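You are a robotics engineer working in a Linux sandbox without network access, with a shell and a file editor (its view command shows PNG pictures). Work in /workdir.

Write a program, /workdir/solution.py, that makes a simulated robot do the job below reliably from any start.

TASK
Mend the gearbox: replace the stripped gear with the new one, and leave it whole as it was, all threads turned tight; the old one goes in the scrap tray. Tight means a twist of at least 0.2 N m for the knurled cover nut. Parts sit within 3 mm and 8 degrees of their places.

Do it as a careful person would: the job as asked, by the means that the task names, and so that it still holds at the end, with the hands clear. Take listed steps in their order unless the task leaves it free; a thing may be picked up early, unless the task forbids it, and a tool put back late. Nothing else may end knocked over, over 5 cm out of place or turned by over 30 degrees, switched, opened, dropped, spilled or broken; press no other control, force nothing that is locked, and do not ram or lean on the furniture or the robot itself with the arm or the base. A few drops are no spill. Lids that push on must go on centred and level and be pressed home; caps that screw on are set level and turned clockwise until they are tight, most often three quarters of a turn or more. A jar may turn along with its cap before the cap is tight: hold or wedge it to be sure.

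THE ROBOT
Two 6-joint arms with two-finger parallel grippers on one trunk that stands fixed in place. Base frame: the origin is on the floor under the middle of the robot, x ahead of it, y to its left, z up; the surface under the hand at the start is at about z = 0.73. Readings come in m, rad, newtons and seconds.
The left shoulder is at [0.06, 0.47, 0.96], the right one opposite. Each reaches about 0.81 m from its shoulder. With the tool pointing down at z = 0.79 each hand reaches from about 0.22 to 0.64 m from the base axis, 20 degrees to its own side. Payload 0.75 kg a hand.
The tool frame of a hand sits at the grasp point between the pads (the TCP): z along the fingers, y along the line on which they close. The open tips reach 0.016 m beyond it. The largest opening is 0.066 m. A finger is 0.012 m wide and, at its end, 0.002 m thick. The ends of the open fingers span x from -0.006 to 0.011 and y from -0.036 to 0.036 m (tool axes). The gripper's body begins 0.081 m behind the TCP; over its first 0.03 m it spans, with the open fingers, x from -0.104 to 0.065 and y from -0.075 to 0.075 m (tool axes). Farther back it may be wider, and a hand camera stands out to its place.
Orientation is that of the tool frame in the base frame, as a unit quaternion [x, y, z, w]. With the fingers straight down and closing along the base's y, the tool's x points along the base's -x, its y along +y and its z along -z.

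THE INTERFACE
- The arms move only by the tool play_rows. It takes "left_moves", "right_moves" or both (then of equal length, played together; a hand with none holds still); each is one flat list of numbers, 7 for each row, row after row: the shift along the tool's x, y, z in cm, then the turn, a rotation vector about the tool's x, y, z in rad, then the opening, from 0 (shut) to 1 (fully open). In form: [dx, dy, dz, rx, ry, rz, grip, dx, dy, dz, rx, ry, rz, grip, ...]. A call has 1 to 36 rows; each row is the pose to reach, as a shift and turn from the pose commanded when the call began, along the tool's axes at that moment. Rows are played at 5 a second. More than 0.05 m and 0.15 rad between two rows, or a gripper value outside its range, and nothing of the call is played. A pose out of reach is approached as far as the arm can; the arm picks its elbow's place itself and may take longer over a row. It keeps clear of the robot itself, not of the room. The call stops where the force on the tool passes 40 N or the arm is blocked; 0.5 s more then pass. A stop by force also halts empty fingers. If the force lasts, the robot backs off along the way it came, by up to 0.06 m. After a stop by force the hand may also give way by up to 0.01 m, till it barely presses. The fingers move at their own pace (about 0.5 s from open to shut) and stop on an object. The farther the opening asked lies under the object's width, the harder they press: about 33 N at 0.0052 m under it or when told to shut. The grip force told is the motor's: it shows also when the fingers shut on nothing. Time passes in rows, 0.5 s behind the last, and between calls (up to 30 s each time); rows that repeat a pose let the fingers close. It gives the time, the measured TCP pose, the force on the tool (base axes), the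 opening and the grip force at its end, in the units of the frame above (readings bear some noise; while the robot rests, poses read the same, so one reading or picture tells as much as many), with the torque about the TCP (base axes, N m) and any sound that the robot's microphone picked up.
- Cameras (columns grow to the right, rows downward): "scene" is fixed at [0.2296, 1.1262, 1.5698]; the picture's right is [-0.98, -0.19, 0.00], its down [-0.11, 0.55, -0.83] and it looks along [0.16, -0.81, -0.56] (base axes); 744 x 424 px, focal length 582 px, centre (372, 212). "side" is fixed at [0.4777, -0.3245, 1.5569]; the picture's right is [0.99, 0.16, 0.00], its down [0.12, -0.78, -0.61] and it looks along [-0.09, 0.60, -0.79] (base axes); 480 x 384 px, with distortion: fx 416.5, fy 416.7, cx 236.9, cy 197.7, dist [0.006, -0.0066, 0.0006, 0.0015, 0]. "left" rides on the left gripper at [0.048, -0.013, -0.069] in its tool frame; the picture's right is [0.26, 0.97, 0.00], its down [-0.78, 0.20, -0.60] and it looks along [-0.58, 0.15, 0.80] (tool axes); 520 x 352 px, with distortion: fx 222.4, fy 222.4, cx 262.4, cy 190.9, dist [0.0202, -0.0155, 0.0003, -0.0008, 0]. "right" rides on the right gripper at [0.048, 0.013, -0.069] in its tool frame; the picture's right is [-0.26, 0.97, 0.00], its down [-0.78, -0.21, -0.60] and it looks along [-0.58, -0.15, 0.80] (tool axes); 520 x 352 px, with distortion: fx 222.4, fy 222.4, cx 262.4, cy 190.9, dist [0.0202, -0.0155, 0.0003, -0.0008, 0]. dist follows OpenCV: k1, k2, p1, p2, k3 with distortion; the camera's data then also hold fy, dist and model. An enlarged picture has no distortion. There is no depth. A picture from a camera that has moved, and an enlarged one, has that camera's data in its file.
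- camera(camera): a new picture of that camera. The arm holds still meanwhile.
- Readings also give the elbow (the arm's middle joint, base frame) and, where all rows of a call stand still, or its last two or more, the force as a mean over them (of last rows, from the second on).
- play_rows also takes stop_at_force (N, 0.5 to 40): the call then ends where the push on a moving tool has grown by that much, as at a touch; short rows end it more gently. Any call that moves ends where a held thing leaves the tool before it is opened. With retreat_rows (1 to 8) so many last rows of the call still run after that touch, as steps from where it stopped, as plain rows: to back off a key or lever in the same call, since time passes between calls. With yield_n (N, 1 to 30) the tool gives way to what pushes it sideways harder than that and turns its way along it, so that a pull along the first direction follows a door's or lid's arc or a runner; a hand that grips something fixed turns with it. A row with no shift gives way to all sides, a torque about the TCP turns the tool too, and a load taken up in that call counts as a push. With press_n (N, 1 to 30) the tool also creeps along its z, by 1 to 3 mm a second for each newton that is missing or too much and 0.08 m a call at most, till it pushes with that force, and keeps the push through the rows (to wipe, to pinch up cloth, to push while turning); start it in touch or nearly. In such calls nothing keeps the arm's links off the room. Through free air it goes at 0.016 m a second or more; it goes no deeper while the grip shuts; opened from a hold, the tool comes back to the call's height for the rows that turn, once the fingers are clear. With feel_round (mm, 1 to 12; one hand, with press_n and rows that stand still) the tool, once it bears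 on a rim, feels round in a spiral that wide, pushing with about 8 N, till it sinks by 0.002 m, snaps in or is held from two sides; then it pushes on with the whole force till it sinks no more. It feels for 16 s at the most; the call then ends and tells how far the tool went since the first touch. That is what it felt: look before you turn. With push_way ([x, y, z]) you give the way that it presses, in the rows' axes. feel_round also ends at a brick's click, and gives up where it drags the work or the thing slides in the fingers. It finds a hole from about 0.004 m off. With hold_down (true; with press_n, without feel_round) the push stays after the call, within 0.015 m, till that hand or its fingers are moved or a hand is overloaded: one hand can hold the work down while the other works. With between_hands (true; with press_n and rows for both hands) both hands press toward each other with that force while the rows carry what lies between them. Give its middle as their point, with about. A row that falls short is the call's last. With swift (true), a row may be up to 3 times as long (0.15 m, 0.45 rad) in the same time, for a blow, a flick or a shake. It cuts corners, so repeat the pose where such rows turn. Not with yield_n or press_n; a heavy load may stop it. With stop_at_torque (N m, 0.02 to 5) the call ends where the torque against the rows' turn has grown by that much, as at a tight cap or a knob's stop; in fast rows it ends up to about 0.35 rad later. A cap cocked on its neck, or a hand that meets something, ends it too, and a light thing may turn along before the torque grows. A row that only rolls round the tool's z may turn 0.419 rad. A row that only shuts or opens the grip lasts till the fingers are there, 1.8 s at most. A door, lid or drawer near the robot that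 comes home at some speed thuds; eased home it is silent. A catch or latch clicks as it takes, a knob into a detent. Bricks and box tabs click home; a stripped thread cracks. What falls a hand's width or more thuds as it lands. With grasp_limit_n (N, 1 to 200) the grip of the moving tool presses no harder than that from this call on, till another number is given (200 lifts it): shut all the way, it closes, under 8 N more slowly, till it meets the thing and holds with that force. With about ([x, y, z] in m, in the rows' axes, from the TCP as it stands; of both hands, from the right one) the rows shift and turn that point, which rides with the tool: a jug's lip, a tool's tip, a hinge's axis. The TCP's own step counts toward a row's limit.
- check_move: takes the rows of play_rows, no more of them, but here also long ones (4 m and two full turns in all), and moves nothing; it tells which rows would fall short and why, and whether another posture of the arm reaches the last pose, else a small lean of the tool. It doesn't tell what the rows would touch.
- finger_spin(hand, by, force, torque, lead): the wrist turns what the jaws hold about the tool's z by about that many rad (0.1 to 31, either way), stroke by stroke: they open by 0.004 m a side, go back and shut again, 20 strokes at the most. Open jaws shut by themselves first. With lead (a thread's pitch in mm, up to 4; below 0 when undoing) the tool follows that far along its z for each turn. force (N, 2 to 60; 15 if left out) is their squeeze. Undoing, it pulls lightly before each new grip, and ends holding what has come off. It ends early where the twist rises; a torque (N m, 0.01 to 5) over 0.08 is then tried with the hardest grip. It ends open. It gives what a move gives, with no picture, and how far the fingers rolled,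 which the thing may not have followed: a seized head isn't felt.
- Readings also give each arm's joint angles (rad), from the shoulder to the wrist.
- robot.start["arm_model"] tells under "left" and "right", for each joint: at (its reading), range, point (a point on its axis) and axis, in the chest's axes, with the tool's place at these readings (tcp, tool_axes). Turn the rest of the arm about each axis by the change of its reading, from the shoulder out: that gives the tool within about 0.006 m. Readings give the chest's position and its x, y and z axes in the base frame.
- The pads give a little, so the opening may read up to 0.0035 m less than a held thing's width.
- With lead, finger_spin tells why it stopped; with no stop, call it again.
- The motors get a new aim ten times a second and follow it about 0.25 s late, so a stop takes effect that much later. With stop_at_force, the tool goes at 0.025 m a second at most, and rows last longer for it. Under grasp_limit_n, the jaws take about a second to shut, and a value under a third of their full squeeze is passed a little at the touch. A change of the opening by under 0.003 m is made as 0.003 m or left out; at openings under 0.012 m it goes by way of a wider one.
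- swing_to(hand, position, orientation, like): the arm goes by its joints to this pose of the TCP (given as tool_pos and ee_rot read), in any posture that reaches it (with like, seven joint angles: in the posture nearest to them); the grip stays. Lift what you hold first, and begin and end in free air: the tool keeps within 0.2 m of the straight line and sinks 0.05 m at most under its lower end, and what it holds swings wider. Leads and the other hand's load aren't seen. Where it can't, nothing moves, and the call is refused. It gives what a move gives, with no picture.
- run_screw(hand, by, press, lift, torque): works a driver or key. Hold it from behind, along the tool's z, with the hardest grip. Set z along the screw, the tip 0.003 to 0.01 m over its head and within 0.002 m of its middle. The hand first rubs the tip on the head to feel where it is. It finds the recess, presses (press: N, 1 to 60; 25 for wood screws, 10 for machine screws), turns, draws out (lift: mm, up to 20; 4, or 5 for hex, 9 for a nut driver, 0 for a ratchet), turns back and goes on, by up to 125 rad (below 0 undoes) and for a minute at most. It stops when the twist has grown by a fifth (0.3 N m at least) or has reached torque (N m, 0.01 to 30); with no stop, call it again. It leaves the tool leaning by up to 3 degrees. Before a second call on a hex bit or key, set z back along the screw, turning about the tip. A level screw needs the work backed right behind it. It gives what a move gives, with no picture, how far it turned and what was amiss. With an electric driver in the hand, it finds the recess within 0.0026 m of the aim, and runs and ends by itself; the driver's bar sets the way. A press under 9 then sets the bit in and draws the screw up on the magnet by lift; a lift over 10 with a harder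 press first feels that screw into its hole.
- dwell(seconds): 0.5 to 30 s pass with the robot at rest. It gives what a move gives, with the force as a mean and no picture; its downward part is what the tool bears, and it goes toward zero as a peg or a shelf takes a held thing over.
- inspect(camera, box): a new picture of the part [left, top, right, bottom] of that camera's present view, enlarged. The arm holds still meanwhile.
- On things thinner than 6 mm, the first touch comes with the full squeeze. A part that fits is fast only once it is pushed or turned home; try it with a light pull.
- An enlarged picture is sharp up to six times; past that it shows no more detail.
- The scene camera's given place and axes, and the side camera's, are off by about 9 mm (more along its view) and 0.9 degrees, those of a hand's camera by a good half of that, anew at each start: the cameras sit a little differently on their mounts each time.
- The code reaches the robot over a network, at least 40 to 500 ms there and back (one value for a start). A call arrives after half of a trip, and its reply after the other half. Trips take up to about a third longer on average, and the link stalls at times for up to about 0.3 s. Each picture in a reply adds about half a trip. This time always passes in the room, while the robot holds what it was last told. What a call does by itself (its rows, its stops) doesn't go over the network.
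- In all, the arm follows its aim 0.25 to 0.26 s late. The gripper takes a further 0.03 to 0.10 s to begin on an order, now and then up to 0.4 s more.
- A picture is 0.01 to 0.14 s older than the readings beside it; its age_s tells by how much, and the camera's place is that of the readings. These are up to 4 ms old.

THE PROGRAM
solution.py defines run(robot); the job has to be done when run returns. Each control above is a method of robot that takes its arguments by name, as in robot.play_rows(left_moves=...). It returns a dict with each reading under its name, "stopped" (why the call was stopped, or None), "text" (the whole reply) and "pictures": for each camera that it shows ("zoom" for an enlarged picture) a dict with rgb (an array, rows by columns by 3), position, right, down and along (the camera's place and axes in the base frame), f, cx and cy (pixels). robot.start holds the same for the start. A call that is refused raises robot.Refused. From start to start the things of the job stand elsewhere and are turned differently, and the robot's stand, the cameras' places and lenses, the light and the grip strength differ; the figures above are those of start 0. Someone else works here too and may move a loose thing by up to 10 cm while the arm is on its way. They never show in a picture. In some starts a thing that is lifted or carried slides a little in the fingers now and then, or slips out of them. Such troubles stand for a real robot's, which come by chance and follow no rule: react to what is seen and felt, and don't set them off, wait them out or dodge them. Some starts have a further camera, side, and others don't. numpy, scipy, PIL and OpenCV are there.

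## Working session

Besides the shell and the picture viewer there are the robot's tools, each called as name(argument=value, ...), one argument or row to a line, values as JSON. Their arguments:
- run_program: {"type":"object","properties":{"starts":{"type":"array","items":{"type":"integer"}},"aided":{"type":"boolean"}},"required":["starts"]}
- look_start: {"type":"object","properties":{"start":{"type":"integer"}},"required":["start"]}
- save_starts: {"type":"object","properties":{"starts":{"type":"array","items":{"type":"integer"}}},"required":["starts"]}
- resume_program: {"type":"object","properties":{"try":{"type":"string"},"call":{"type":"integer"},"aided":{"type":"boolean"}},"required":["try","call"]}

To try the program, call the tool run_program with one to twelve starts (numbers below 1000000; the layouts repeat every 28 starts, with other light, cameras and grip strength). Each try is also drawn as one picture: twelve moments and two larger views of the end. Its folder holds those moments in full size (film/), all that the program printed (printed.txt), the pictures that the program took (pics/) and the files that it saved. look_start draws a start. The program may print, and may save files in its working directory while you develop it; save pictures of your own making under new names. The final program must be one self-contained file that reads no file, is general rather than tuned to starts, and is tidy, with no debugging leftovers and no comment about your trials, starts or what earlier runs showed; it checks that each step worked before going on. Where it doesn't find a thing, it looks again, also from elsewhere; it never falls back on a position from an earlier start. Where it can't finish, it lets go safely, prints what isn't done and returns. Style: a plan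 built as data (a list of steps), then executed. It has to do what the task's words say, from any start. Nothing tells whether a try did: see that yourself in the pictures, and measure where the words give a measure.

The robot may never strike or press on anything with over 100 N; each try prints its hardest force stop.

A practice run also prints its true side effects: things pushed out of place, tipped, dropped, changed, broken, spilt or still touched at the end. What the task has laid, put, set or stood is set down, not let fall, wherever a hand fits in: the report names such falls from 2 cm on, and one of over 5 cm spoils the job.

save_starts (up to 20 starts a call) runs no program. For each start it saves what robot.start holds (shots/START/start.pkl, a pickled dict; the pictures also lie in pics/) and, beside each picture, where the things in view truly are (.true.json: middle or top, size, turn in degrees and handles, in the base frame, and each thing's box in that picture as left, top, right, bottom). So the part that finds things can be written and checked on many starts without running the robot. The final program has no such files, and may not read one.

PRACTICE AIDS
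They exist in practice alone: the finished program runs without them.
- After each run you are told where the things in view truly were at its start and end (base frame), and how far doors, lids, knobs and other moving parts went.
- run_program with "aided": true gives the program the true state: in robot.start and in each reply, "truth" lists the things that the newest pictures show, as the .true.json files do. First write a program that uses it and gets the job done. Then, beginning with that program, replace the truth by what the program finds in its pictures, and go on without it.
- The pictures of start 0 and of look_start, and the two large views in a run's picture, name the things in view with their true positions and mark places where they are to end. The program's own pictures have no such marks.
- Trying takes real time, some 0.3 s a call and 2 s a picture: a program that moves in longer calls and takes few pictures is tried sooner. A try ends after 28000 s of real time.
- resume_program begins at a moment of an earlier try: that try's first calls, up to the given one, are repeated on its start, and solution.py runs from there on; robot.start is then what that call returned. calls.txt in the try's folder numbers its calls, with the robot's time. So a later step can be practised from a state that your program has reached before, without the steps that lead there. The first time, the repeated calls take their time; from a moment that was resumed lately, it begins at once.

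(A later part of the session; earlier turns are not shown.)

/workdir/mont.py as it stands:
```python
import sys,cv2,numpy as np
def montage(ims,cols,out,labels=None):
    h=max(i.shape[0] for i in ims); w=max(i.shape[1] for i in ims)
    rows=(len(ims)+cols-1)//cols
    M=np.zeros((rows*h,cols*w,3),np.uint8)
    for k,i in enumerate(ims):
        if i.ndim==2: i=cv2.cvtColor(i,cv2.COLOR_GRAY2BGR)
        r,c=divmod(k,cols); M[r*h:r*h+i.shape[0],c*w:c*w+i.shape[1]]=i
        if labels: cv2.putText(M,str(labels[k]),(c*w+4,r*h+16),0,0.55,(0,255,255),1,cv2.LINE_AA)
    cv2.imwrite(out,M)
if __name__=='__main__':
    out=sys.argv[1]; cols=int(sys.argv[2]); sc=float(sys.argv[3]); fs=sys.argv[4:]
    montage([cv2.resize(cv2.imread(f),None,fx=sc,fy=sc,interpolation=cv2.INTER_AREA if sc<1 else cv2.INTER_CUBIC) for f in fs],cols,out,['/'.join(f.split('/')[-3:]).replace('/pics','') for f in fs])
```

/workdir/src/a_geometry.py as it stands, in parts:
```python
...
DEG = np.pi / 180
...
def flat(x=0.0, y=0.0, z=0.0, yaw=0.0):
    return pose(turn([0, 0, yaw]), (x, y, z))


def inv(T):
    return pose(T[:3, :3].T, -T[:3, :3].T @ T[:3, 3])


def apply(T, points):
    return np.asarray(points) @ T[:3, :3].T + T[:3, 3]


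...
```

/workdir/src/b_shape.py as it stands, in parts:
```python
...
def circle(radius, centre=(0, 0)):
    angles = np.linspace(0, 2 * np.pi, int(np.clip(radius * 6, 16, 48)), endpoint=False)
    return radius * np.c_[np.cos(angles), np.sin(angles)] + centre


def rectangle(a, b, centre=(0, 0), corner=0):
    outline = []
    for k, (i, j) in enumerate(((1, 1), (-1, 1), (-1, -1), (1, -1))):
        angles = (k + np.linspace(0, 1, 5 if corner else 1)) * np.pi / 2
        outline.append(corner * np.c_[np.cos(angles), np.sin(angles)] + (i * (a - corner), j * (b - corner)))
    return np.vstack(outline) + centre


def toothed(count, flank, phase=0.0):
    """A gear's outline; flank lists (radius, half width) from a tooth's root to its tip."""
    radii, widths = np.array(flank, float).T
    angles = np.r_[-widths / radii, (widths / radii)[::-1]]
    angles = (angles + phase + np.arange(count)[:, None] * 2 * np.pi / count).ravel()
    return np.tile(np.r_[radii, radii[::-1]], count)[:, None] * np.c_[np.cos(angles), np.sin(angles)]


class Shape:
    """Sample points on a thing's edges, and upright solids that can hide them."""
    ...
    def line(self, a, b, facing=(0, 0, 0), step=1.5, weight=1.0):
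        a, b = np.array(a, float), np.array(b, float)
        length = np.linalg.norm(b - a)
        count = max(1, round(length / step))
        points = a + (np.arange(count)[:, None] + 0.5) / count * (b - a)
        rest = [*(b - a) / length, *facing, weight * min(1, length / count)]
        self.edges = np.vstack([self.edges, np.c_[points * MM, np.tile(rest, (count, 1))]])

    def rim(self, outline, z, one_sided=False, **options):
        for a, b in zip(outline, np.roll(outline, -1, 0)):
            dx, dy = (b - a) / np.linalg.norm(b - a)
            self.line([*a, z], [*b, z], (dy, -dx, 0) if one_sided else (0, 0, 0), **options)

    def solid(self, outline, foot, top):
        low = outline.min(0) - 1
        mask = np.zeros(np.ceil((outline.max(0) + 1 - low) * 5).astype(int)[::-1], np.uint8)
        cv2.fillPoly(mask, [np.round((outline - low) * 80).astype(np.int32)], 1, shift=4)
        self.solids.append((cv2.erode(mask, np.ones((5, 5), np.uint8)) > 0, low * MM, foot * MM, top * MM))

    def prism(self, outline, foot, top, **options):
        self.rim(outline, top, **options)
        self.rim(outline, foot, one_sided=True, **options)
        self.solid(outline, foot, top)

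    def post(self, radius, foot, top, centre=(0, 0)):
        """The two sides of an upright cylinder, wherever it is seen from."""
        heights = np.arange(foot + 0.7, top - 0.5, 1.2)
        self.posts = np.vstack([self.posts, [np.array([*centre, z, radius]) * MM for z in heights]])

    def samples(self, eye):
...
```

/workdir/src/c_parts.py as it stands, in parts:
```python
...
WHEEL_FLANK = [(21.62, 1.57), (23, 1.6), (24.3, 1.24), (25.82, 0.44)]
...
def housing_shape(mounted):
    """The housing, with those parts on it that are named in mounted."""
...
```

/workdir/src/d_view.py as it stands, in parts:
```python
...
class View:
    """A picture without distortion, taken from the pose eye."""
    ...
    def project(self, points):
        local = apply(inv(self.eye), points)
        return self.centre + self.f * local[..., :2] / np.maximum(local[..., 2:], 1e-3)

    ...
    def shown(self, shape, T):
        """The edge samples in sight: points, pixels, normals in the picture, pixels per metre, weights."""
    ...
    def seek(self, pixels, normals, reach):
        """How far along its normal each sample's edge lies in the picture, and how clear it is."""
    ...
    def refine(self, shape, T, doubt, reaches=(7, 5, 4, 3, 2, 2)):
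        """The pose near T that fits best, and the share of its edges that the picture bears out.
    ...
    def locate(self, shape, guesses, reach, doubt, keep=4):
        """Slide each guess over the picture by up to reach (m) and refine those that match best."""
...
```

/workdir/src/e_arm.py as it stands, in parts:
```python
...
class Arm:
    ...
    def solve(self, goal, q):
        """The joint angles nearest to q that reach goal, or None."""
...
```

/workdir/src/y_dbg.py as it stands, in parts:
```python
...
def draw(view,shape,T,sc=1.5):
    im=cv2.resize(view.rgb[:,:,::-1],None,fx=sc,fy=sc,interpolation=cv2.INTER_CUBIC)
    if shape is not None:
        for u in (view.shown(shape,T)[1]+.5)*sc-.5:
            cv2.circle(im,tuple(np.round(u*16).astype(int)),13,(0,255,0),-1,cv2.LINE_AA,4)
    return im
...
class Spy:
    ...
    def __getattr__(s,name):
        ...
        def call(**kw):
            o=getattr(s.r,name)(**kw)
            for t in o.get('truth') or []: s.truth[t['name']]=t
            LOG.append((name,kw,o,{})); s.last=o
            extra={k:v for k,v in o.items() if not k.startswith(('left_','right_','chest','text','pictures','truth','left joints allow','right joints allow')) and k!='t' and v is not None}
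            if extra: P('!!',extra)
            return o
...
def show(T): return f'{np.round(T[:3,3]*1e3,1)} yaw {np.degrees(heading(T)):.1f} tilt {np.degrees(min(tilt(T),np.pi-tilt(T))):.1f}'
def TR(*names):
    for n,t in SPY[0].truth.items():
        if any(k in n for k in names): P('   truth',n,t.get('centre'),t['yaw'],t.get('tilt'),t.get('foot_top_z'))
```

```bash
cd /workdir; sed -i "s/t\['yaw'\],t.get('tilt')/t.get('yaw'),t.get('tilt')/" src/y_dbg.py; cd runs/011_start0; grep -v '^ ' log.txt | cut -c1-150 | head -100; ls *.pkl
```

```text
[3] !! {'2.41 times; it has an f, cx and cy of its own': ''}
[3]   fit fingers q=0.95 [-0.1 -0.4  2.5] yaw 0.1 tilt 0.2
[4] !! {'1.73 times; it has an f, cx and cy of its own': ''}
[4]   fit H q=0.78 [388.1 238.7 740.6] yaw -119.5 tilt 1.8
[7] !! {'1.55 times; it has an f, cx and cy of its own': ''}
[7]   fit H q=0.78 [385.6 244.  741. ] yaw -119.3 tilt 0.5
[9] !! {'1.74 times; it has an f, cx and cy of its own': ''}
[9]   fit H q=0.84 [386.7 242.2 741. ] yaw -119.3 tilt 0.4
[11] !! {'1.52 times; it has an f, cx and cy of its own': ''}
[11]   fit H q=0.76 [385.5 242.6 740.8] yaw -119.4 tilt 0.1
[11] [ 0.3 -0.1  0. ] yaw 0.0 tilt 0.2
[51] !! {'4.16 times; it has an f, cx and cy of its own': ''}
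[51]   fit nutheld q=0.68 [384.1 244.2 848.6] yaw 137.4 tilt 0.4
[51] moved [ 0.  -0.   0.4] yaw 6.0 tilt 0.1
[51] grip [ 0.2 -0.  19.6] yaw 42.8 tilt 0.1 [0.0202 0.0784 0.    ]
[54] put [0.9 0.1 0.1] yaw 0.4 tilt 0.3 [-7.0, 2.5, 5.3]
[60] !! {'4.23 times; it has an f, cx and cy of its own': ''}
[60]   fit nut q=0.75 [339.5 390.7 741.3] yaw 143.8 tilt 1.0
[62] !! {'4.20 times; it has an f, cx and cy of its own': ''}
[62]   fit nut q=0.82 [338.2 389.6 741.4] yaw 143.8 tilt 0.2
[64] !! {'4.23 times; it has an f, cx and cy of its own': ''}
[64]   fit nut q=0.80 [338.2 390.1 742.1] yaw 143.8 tilt 0.1
[66] !! {'4.27 times; it has an f, cx and cy of its own': ''}
[66]   fit nut q=0.80 [338.5 390.3 741.8] yaw 143.8 tilt 0.1
[67] SNAP cover 67
[69] !! {'1.55 times; it has an f, cx and cy of its own': ''}
[69]   fit Hc q=0.75 [384.5 241.3 740.6] yaw -119.2 tilt 0.9
[71] !! {'1.80 times; it has an f, cx and cy of its own': ''}
[71]   fit Hc q=0.78 [385.2 243.3 740.6] yaw -119.2 tilt 0.0
[72] !! {'1.83 times; it has an f, cx and cy of its own': ''}
[72]   fit H q=0.77 [385.2 243.2 740.5] yaw -119.2 tilt 0.0
[76] !! {'1.33 times; it has an f, cx and cy of its own': ''}
[76]   fit cover q=0.78 [385.4 243.1 804.9] yaw -119.0 tilt 0.2
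[82] at [0.5 1.  0.1] yaw -0.2 tilt 0.2
[83] gap 0.0371 [ 0.8  0.1 -0.1] yaw 0.0 tilt 0.1
[84] lift 12.0 [ 0.6  0.5 -8.4] yaw -0.0 tilt 0.2 0.0371 [4.4, -3.4, -3.9]
[85] lift 24.0 [ -0.2   1.7 -20.5] yaw -0.0 tilt 0.3 0.0371 [-0.9, 0.4, -4.2]
[86] lift 36 [ -0.2   0.7 -32.5] yaw -0.3 tilt 0.5 0.0371 [0.9, -0.5, -3.5]
[87] !! {'1.25 times; it has an f, cx and cy of its own': ''}
[87]   fit coverheld q=0.86 [385.4 244.9 837.8] yaw -118.9 tilt 0.7
[87] moved [-0.5 -0.2  0.5] yaw -0.2 tilt 0.3
[87] grip [ 1.2  0.1 16.7] yaw -0.0 tilt 0.2 [ 0.2101 -0.0031  0.    ]
[91] put [0.5 0.2 0.8] yaw -0.3 tilt 0.1 [-10.4, 3.2, 1.3]
[96] !! {'1.67 times; it has an f, cx and cy of its own': ''}
[96]   fit cover q=0.99 [520.7 319.6 741.5] yaw -90.2 tilt 0.4
[98] !! {'1.62 times; it has an f, cx and cy of its own': ''}
[98]   fit cover q=0.97 [520.2 317.5 741.6] yaw -90.2 tilt 0.4
[100] !! {'2.12 times; it has an f, cx and cy of its own': ''}
[100]   fit cover q=0.98 [520.6 318.5 741.7] yaw -90.2 tilt 0.2
[102] !! {'1.58 times; it has an f, cx and cy of its own': ''}
[102]   fit cover q=0.98 [521.4 319.2 741.7] yaw -90.3 tilt 0.1
[103] SNAP output 103
[106] !! {'1.85 times; it has an f, cx and cy of its own': ''}
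[106]   fit Ho q=0.77 [387.3 242.3 740.9] yaw -119.2 tilt 0.8
[108] !! {'1.52 times; it has an f, cx and cy of its own': ''}
[108]   fit Ho q=0.87 [387.2 242.  741.4] yaw -119.2 tilt 0.2
[110] !! {'1.83 times; it has an f, cx and cy of its own': ''}
[110]   fit Ho q=0.80 [385.5 243.  741. ] yaw -119.2 tilt 0.3
[112] !! {'1.50 times; it has an f, cx and cy of its own': ''}
[112]   fit Ho q=0.83 [385.9 243.1 740.6] yaw -119.2 tilt 0.3
[114] !! {'1.86 times; it has an f, cx and cy of its own': ''}
[114]   fit H q=0.81 [385.5 242.7 741.2] yaw -119.2 tilt 0.2
[118] !! {'2.69 times; it has an f, cx and cy of its own': ''}
[118]   fit output q=0.77 [369.5 211.1 778.7] yaw -111.6 tilt 0.1
[124] at [ 0.4  0.1 -0.3] yaw 0.2 tilt 0.2
[125] gap 0.0133 [ 0.6 -0.2 -0.4] yaw 0.1 tilt 0.2
[126] lift 18.0 [  0.6  -0.4 -16.8] yaw -0.1 tilt 0.2 0.0133 [1.0, -0.4, -2.4]
[127] lift 36.0 [  2.8  -0.5 -33.7] yaw 0.4 tilt 0.3 0.0133 [0.8, -1.6, -1.5]
[128] lift 54 [  2.2   0.2 -51.8] yaw -0.1 tilt 0.5 0.0133 [-1.4, 0.0, -2.5]
[129] !! {'2.77 times; it has an f, cx and cy of its own': ''}
[129]   fit outputheld q=0.82 [370.2 211.  829.8] yaw -107.3 tilt 4.2
[129] moved [ 0.5  2.5 -0.3] yaw 4.0 tilt 4.5
[129] grip [-0.7  0.  35.7] yaw -101.8 tilt 4.7 [-0.3505 -4.6786  0.0512]
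[132] put [-0.3  0.7 -0.4] yaw -0.2 tilt 0.1 [0.3, -0.5, 2.7]
[138] !! {'2.98 times; it has an f, cx and cy of its own': ''}
[138]   fit output q=0.91 [430.5 411.4 741.6] yaw -107.0 tilt 0.7
[140] !! {'2.98 times; it has an f, cx and cy of its own': ''}
[140]   fit output q=0.88 [430.2 410.  741.7] yaw -107.0 tilt 0.2
[142] !! {'3.01 times; it has an f, cx and cy of its own': ''}
[142]   fit output q=0.88 [429.6 409.8 741.6] yaw -107.0 tilt 0.2
[144] !! {'3.00 times; it has an f, cx and cy of its own': ''}
[144]   fit output q=0.86 [429.3 410.6 741.7] yaw -107.0 tilt 0.1
[145] SNAP old 145
[148] !! {'1.82 times; it has an f, cx and cy of its own': ''}
[148]   fit Hm q=0.80 [385.  242.1 741. ] yaw -119.2 tilt 0.8
[150] !! {'1.51 times; it has an f, cx and cy of its own': ''}
[150]   fit Hm q=0.88 [386.7 243.2 741.3] yaw -119.3 tilt 0.1
[152] !! {'1.83 times; it has an f, cx and cy of its own': ''}
[152]   fit Hm q=0.84 [385.9 243.  741.1] yaw -119.2 tilt 0.1
[154] !! {'1.51 times; it has an f, cx and cy of its own': ''}
[154]   fit Hm q=0.84 [386.  243.2 740.8] yaw -119.2 tilt 0.2
[156] !! {'1.86 times; it has an f, cx and cy of its own': ''}
[156]   fit H q=0.85 [385.9 242.9 741. ] yaw -119.1 tilt 0.1
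[160] !! {'2.87 times; it has an f, cx and cy of its own': ''}
[160]   fit old q=0.65 [385.7 244.  778.2] yaw -128.1 tilt 0.2
[163] at [ 0.  -0.1  0.4] yaw 0.4 tilt 0.1
[164] gap 0.0133 [ 0.8 -0.2  0.2] yaw 0.4 tilt 0.2
[165] lift 18.0 [  1.3  -0.4 -16.6] yaw -0.1 tilt 0.5 0.0133 [0.7, -1.7, -0.9]
[166] lift 36.0 [  1.4  -0.2 -32.7] yaw -0.1 tilt 0.6 0.0133 [3.4, -1.3, -1.9]
[167] lift 54 [  1.3   0.3 -50.6] yaw 0.0 tilt 0.7 0.0133 [4.0, -2.2, -1.8]
log.pkl
snap_bare.pkl
snap_cover.pkl
snap_old.pkl
snap_output.pkl
```

```bash
cd /workdir; sed -i "s/and k!='t' and v is not None}/and k!='t' and v is not None and 'of its own' not in k}/" src/y_dbg.py; cd runs/011_start0; python3 ../../mont.py ../../v/a.png 3 0.66 fit_051* fit_062* fit_087* fit_100* fit_110* fit_118* fit_129* fit_140* fit_152* fit_160* fit_168* $(ls fit*Hb* | sed -n 3p)
```

```text
(no output)
```

View /workdir/v/a.png

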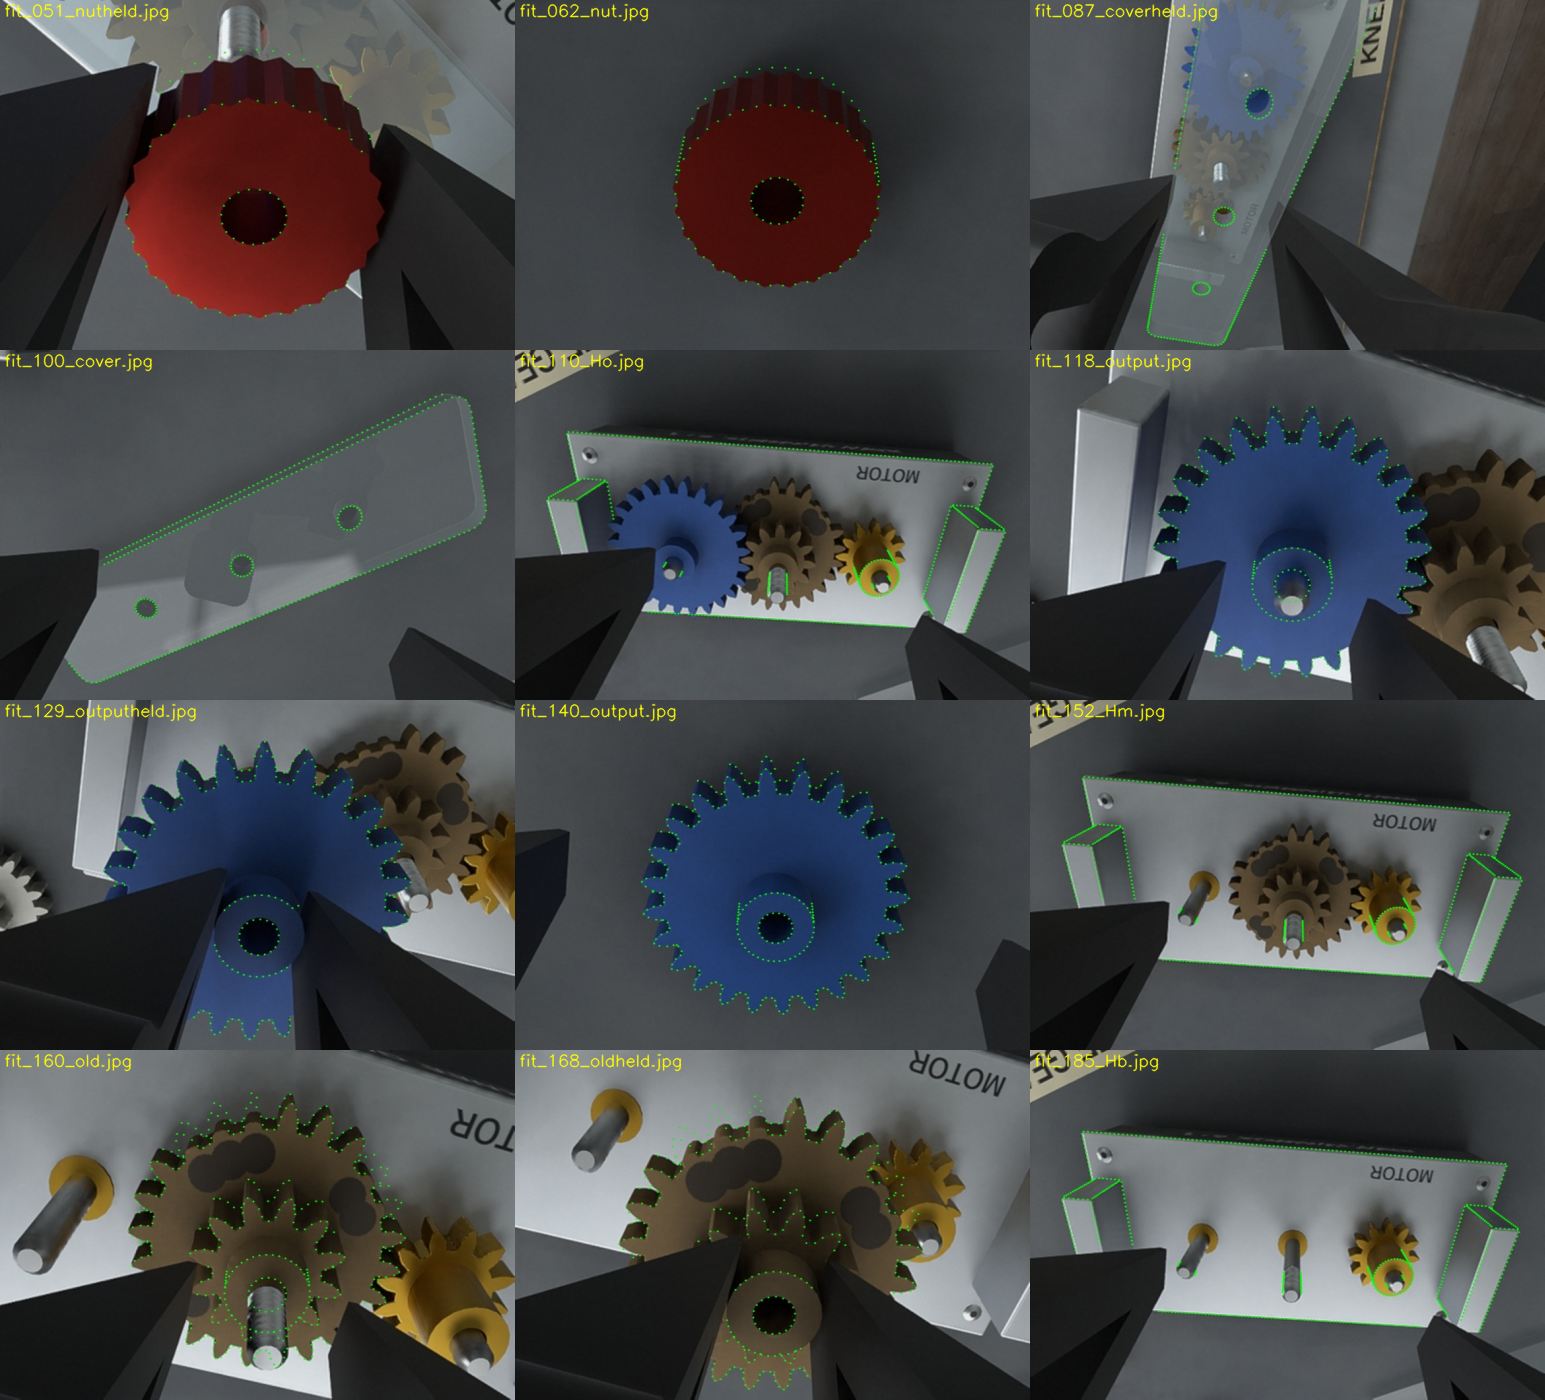

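```bash
cd /workdir; cat > lib.py <<'E'
import pickle,time,sys,os,glob
src=''.join(open('/workdir/src/'+f).read() for f in ('a_geometry.py','b_shape.py','c_parts.py','d_view.py','e_arm.py','y_dbg.py'))
exec(src)
from mont import montage
def load(run): return pickle.load(open(f'/workdir/runs/{run}/log.pkl','rb'))
def fits(run,tags=None):
    d=load(run); out=[]
    for i,(n,kw,o,x) in enumerate(d['log']):
        for f in x.get('fits',[]):
            if tags is None or f['tag'] in tags.split(','):
                p=dict(list(o['pictures'].values())[0]); p['rgb']=cv2.imdecode(p['rgb'],1)
                v=View(p,f['eye']); v.blocked=cv2.imdecode(f['blocked'],0)
                out.append(dict(f,view=v,n=i+1+d['offset'],truth={t['name']:t for t in o.get('truth') or []}))
    return out
def joint(make,par,F,Ts,its=4):
    """fit dimensions, poses free"""
    par=dict(par); names=list(par)
    for it in range(its):
        S=make(**par); A=[];b=[]; qs=[]
        Ss=[make(**{**par,k:par[k]+0.02}) for k in names]
        for i,f in enumerate(F):
            v=f['view']; Ts[i],q=v.refine(S,Ts[i],(.005,.003,.02,.1)); qs.append(q)
            pts,pix,nrm,g,w=v.shown(S,Ts[i]); off,cl=v.seek(pix,nrm,4 if it<2 else 2)
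            eye=apply(inv(Ts[i]),v.eye[:3,3]); all0=apply(Ts[i],S.samples(eye)[:,:3])
            from scipy.spatial import cKDTree
            k=cKDTree(all0).query(pts)[1]
            D=[]
            for S2 in Ss:
                a2=apply(Ts[i],S2.samples(eye)[:,:3])
                d=(a2[k]-pts) if len(a2)==len(all0) else a2[cKDTree(a2).query(pts)[1]]*0
                D.append((d*g).sum(1)/0.02)
            D=np.array(D).T; J=np.c_[g,np.cross(pts-pts.mean(0),g)]
            ww=np.sqrt(w*cl/(1+(off/(2 if it<2 else 1))**2))[:,None]
            J,D,o=J*ww,D*ww,off*ww[:,0]
            Q=np.linalg.qr(J)[0]; A.append(D-Q@(Q.T@D)); b.append(o-Q@(Q.T@o))
        A=np.vstack(A); b=np.concatenate(b); Hs=A.T@A+np.eye(len(names))*1
        x=np.linalg.solve(Hs,A.T@b)
        for k,d in zip(names,x): par[k]+=d
        print(np.round(qs,2),{k:round(float(v),2) for k,v in par.items()},np.round(np.sqrt(np.diag(np.linalg.inv(Hs))),2))
    return par
E
cat > t2.py <<'E'
from lib import *
def mk(rin,foot,bore,rout=13.0):
    s=Shape(15*DEG); a=np.arange(48)*7.5*DEG; r=np.tile([rout,rin],24)
    s.prism(r[:,None]*np.c_[np.cos(a),np.sin(a)],foot,15,step=0.85); s.rim(circle(bore),15)
    return s
F=fits('011_start0','nut,nutheld')+fits('010_start0','xx'); S=mk(12.3,4.5,3.3)
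Ts=[f['view'].locate(S,[f['T']@flat(yaw=a*DEG) for a in range(0,15,3)],.002,(.005,.003,.02,.1))[0] for f in F]
p=joint(mk,dict(rin=12.3,foot=4.5,bore=3.3),F,Ts)
for T in Ts: print(show(T))
ims=[draw(f['view'],mk(**p),T,1) for f,T in zip(F,Ts)][:3]
def mo(z0,z1,top,rh,bore):
    s=Shape(15*DEG); s.prism(toothed(24,WHEEL_FLANK),z0,z1); s.rim(circle(rh),top); s.solid(circle(rh),z1,top); s.rim(circle(bore),top); return s
F=fits('011_start0','output,outputheld')[1:]; Ts=[f['T'] for f in F]
p=joint(lambda **k:mo(top=26,**k),dict(z0=9,z1=17,rh=7.05,bore=3.15),F,Ts)
for T in Ts: print(show(T))
F=fits('011_start0','Hb')
for f in F[:3]:
    v=f['view']; u=v.project(apply(f['T'],[-0.02,0,0.05])).astype(int)
    im=draw(v,housing_shape(()),f['T'],3); x,y=np.clip(u*3-(260,176),0,(1040,704)); ims.append(im[y:y+352,x:x+520])
montage(ims,3,'v/a.png')
E
python3 t2.py
```

```text
Traceback (most recent call last):
  File "/workdir/t2.py", line 6, in <module>
    F=fits('011_start0','nut,nutheld')+fits('010_start0','xx'); S=mk(12.3,4.5,3.3)
                                       ~~~~^^^^^^^^^^^^^^^^^^^
  File "/workdir/lib.py", line 10, in fits
    if tags is None or f['tag'] in tags.split(','):
                       ~^^^^^^^
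IndexError: only integers, slices (`:`), ellipsis (`...`), numpy.newaxis (`None`) and integer or boolean arrays are valid indices
```

View /workdir/v/a.png

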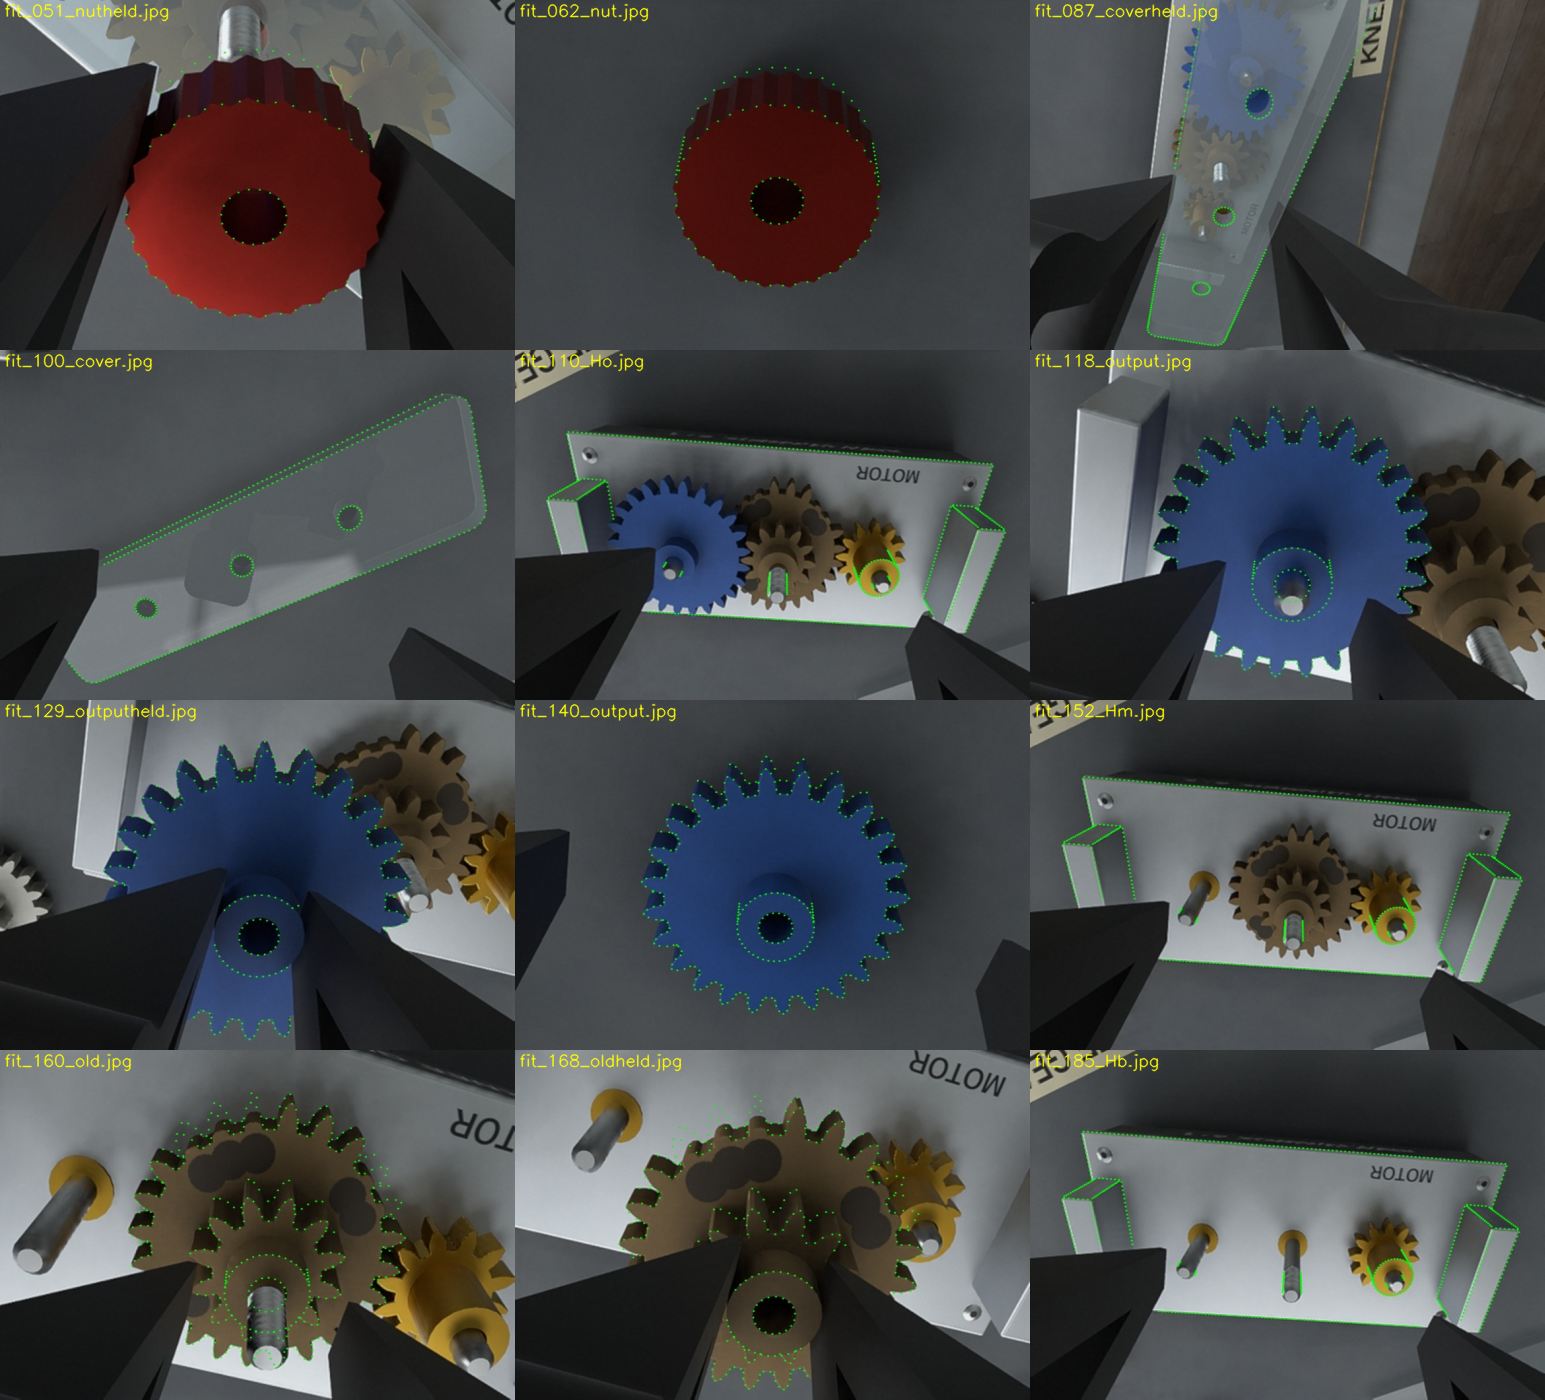

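```bash
cd /workdir; sed -i "s/+fits('010_start0','xx')//" t2.py; python3 t2.py
```

```text
[0.88 0.91 0.9  0.92 0.88] {'rin': 12.3, 'foot': 5.07, 'bore': 3.35} [0.02 0.08 0.01]
[0.97 0.95 0.95 0.96 0.96] {'rin': 12.3, 'foot': 5.08, 'bore': 3.35} [0.02 0.07 0.01]
[0.97 0.95 0.95 0.96 0.96] {'rin': 12.3, 'foot': 5.08, 'bore': 3.35} [0.02 0.07 0.01]
[0.98 0.95 0.95 0.96 0.96] {'rin': 12.3, 'foot': 5.08, 'bore': 3.35} [0.02 0.07 0.01]
[384.1 244.2 848.6] yaw 138.1 tilt 0.2
[339.8 390.4 741.9] yaw 151.6 tilt 0.9
[338.  389.3 742. ] yaw 136.5 tilt 0.5
[338.1 390.1 742.4] yaw 151.6 tilt 0.1
[338.5 390.5 742.2] yaw 151.6 tilt 0.0
[0.82 0.91 0.89 0.89 0.86] {'z0': 9.72, 'z1': 17.41, 'rh': 7.07, 'bore': 3.15} [0.08 0.05 0.02 1.  ]
[0.86 0.94 0.92 0.92 0.9 ] {'z0': 9.78, 'z1': 17.42, 'rh': 7.07, 'bore': 3.15} [0.07 0.04 0.01 1.  ]
[0.87 0.94 0.92 0.92 0.89] {'z0': 9.77, 'z1': 17.43, 'rh': 7.08, 'bore': 3.15} [0.08 0.05 0.02 1.  ]
[0.87 0.94 0.92 0.92 0.9 ] {'z0': 9.76, 'z1': 17.43, 'rh': 7.08, 'bore': 3.15} [0.08 0.05 0.02 1.  ]
[370.  210.9 829.6] yaw -107.4 tilt 3.9
[430.7 411.2 741.5] yaw -107.0 tilt 0.9
[430.1 409.8 741.5] yaw -107.0 tilt 0.4
[429.5 409.8 741.4] yaw -107.0 tilt 0.2
[429.4 410.8 741.6] yaw -107.0 tilt 0.3
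```

View /workdir/v/a.png

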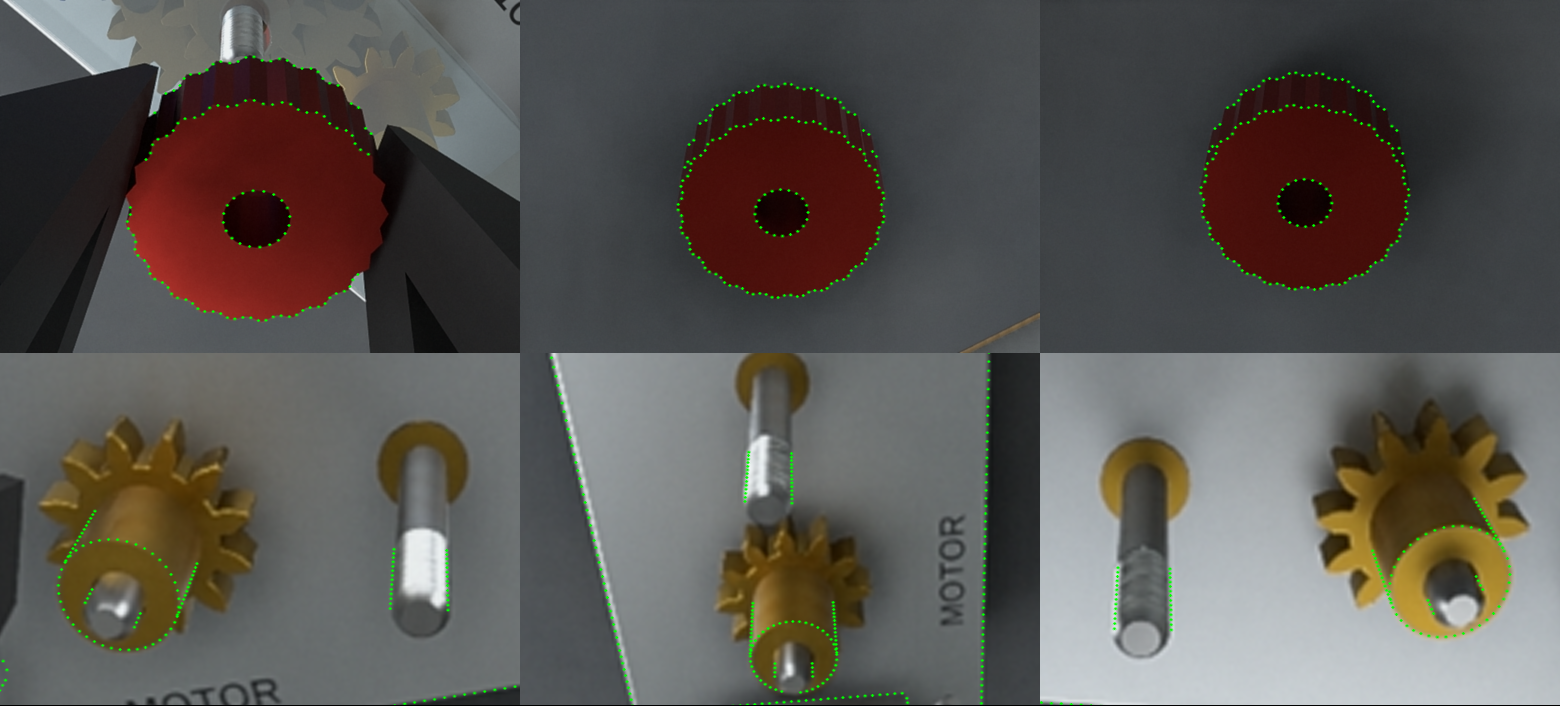

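```bash
cd /workdir; cat > t2.py <<'E'
from lib import *
def mk(a,b,wx,wa,wb,wtop,wash,sx,scx,scy,scr,tip,top1,top2,ph,deck=36):
    shape = Shape()
    shape.rim(rectangle(a,b), deck,step=1.53)
    for side in (-1, 1):
        wall = rectangle(wa, wb, (side * wx, 0))
        shape.prism(wall, deck, wtop,step=1.48)
        for corner in wall:
            shape.line([*corner, 37], [*corner, 63])
        for k in (-1,1): shape.rim(circle(1,(0,0))*scr+(side*scx,k*scy),36.5,step=9)
    shape.rim(circle(7.05)+(-sx,0),ph,step=9); shape.post(7.05,47,62,(-sx,0)); shape.solid(circle(7.05,(-sx,0)),45,ph)
    shape.solid(circle(13.7, (-sx, 0)), 37, 45)
    for x, top in ((-sx, top1), (0, top2), (sx, top1)):
        shape.post(3, 64 if x<0 else 38, 69 if x else 80, (x, 0))
        shape.solid(circle(3, (x, 0)), 36, top - 1.2)
        shape.rim(circle(1)*tip+(x,0),top,step=9)
        if x>=0: shape.rim(circle(6)/6*wash+(x,0),37,step=9)
    return shape
F=fits('011_start0','Hb'); Ts=[f['T'] for f in F]
p=joint(mk,dict(a=76,b=35,wx=69.6,wa=4.4,wb=20,wtop=64,wash=6,sx=36.1,scx=70,scy=29,scr=2.3,tip=1.9,top1=70.4,top2=82,ph=63),F,Ts,6)
for T in Ts: print(show(T))
montage([draw(f['view'],mk(**p),T,1.5) for f,T in zip(F,Ts)][1:3],2,'v/a.png')
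E
python3 t2.py
```

```text
[0.8  0.85 0.84 0.82] {'a': 76.66, 'b': 35.31, 'wx': 70.13, 'wa': 4.59, 'wb': 20.05, 'wtop': 63.89, 'wash': 6.06, 'sx': 36.43, 'scx': 70.23, 'scy': 29.15, 'scr': 2.05, 'tip': 2.02, 'top1': 70.74, 'top2': 82.82, 'ph': 63.61} [0.24 0.11 0.21 0.03 0.07 0.13 0.03 0.11 0.22 0.11 0.04 0.04 0.19 0.25 0.16]
[0.82 0.85 0.86 0.84] {'a': 76.89, 'b': 35.42, 'wx': 70.36, 'wa': 4.67, 'wb': 20.06, 'wtop': 63.84, 'wash': 6.08, 'sx': 36.56, 'scx': 70.3, 'scy': 29.29, 'scr': 1.97, 'tip': 2.05, 'top1': 70.83, 'top2': 83.2, 'ph': 63.72} [0.24 0.11 0.21 0.03 0.07 0.12 0.03 0.11 0.22 0.1  0.04 0.04 0.18 0.24 0.16]
[0.82 0.85 0.86 0.85] {'a': 76.72, 'b': 35.35, 'wx': 70.24, 'wa': 4.67, 'wb': 20.01, 'wtop': 63.7, 'wash': 6.06, 'sx': 36.5, 'scx': 70.06, 'scy': 29.27, 'scr': 1.94, 'tip': 1.99, 'top1': 70.78, 'top2': 83.15, 'ph': 63.63} [0.25 0.11 0.22 0.03 0.07 0.13 0.04 0.12 0.23 0.11 0.05 0.04 0.2  0.25 0.17]
[0.82 0.85 0.87 0.85] {'a': 76.66, 'b': 35.32, 'wx': 70.19, 'wa': 4.68, 'wb': 19.99, 'wtop': 63.65, 'wash': 6.06, 'sx': 36.47, 'scx': 69.91, 'scy': 29.26, 'scr': 1.93, 'tip': 1.95, 'top1': 70.74, 'top2': 83.11, 'ph': 63.6} [0.25 0.11 0.22 0.03 0.07 0.13 0.04 0.12 0.23 0.11 0.05 0.04 0.2  0.26 0.16]
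[0.83 0.85 0.87 0.85] {'a': 76.62, 'b': 35.31, 'wx': 70.16, 'wa': 4.68, 'wb': 19.98, 'wtop': 63.62, 'wash': 6.05, 'sx': 36.46, 'scx': 69.81, 'scy': 29.24, 'scr': 1.93, 'tip': 1.93, 'top1': 70.71, 'top2': 83.09, 'ph': 63.56} [0.25 0.11 0.22 0.03 0.07 0.13 0.04 0.12 0.23 0.11 0.05 0.04 0.2  0.26 0.17]
[0.83 0.86 0.87 0.85] {'a': 76.59, 'b': 35.3, 'wx': 70.14, 'wa': 4.68, 'wb': 19.98, 'wtop': 63.6, 'wash': 6.05, 'sx': 36.45, 'scx': 69.75, 'scy': 29.24, 'scr': 1.93, 'tip': 1.92, 'top1': 70.7, 'top2': 83.09, 'ph': 63.56} [0.25 0.11 0.22 0.03 0.07 0.13 0.04 0.12 0.23 0.11 0.05 0.04 0.19 0.26 0.16]
[386.2 243.6 739.8] yaw -119.1 tilt 0.3
[386.5 243.9 740.1] yaw -119.3 tilt 0.4
[386.7 242.2 739.8] yaw -119.2 tilt 0.1
[385.7 242.9 739.6] yaw -119.1 tilt 0.1
```

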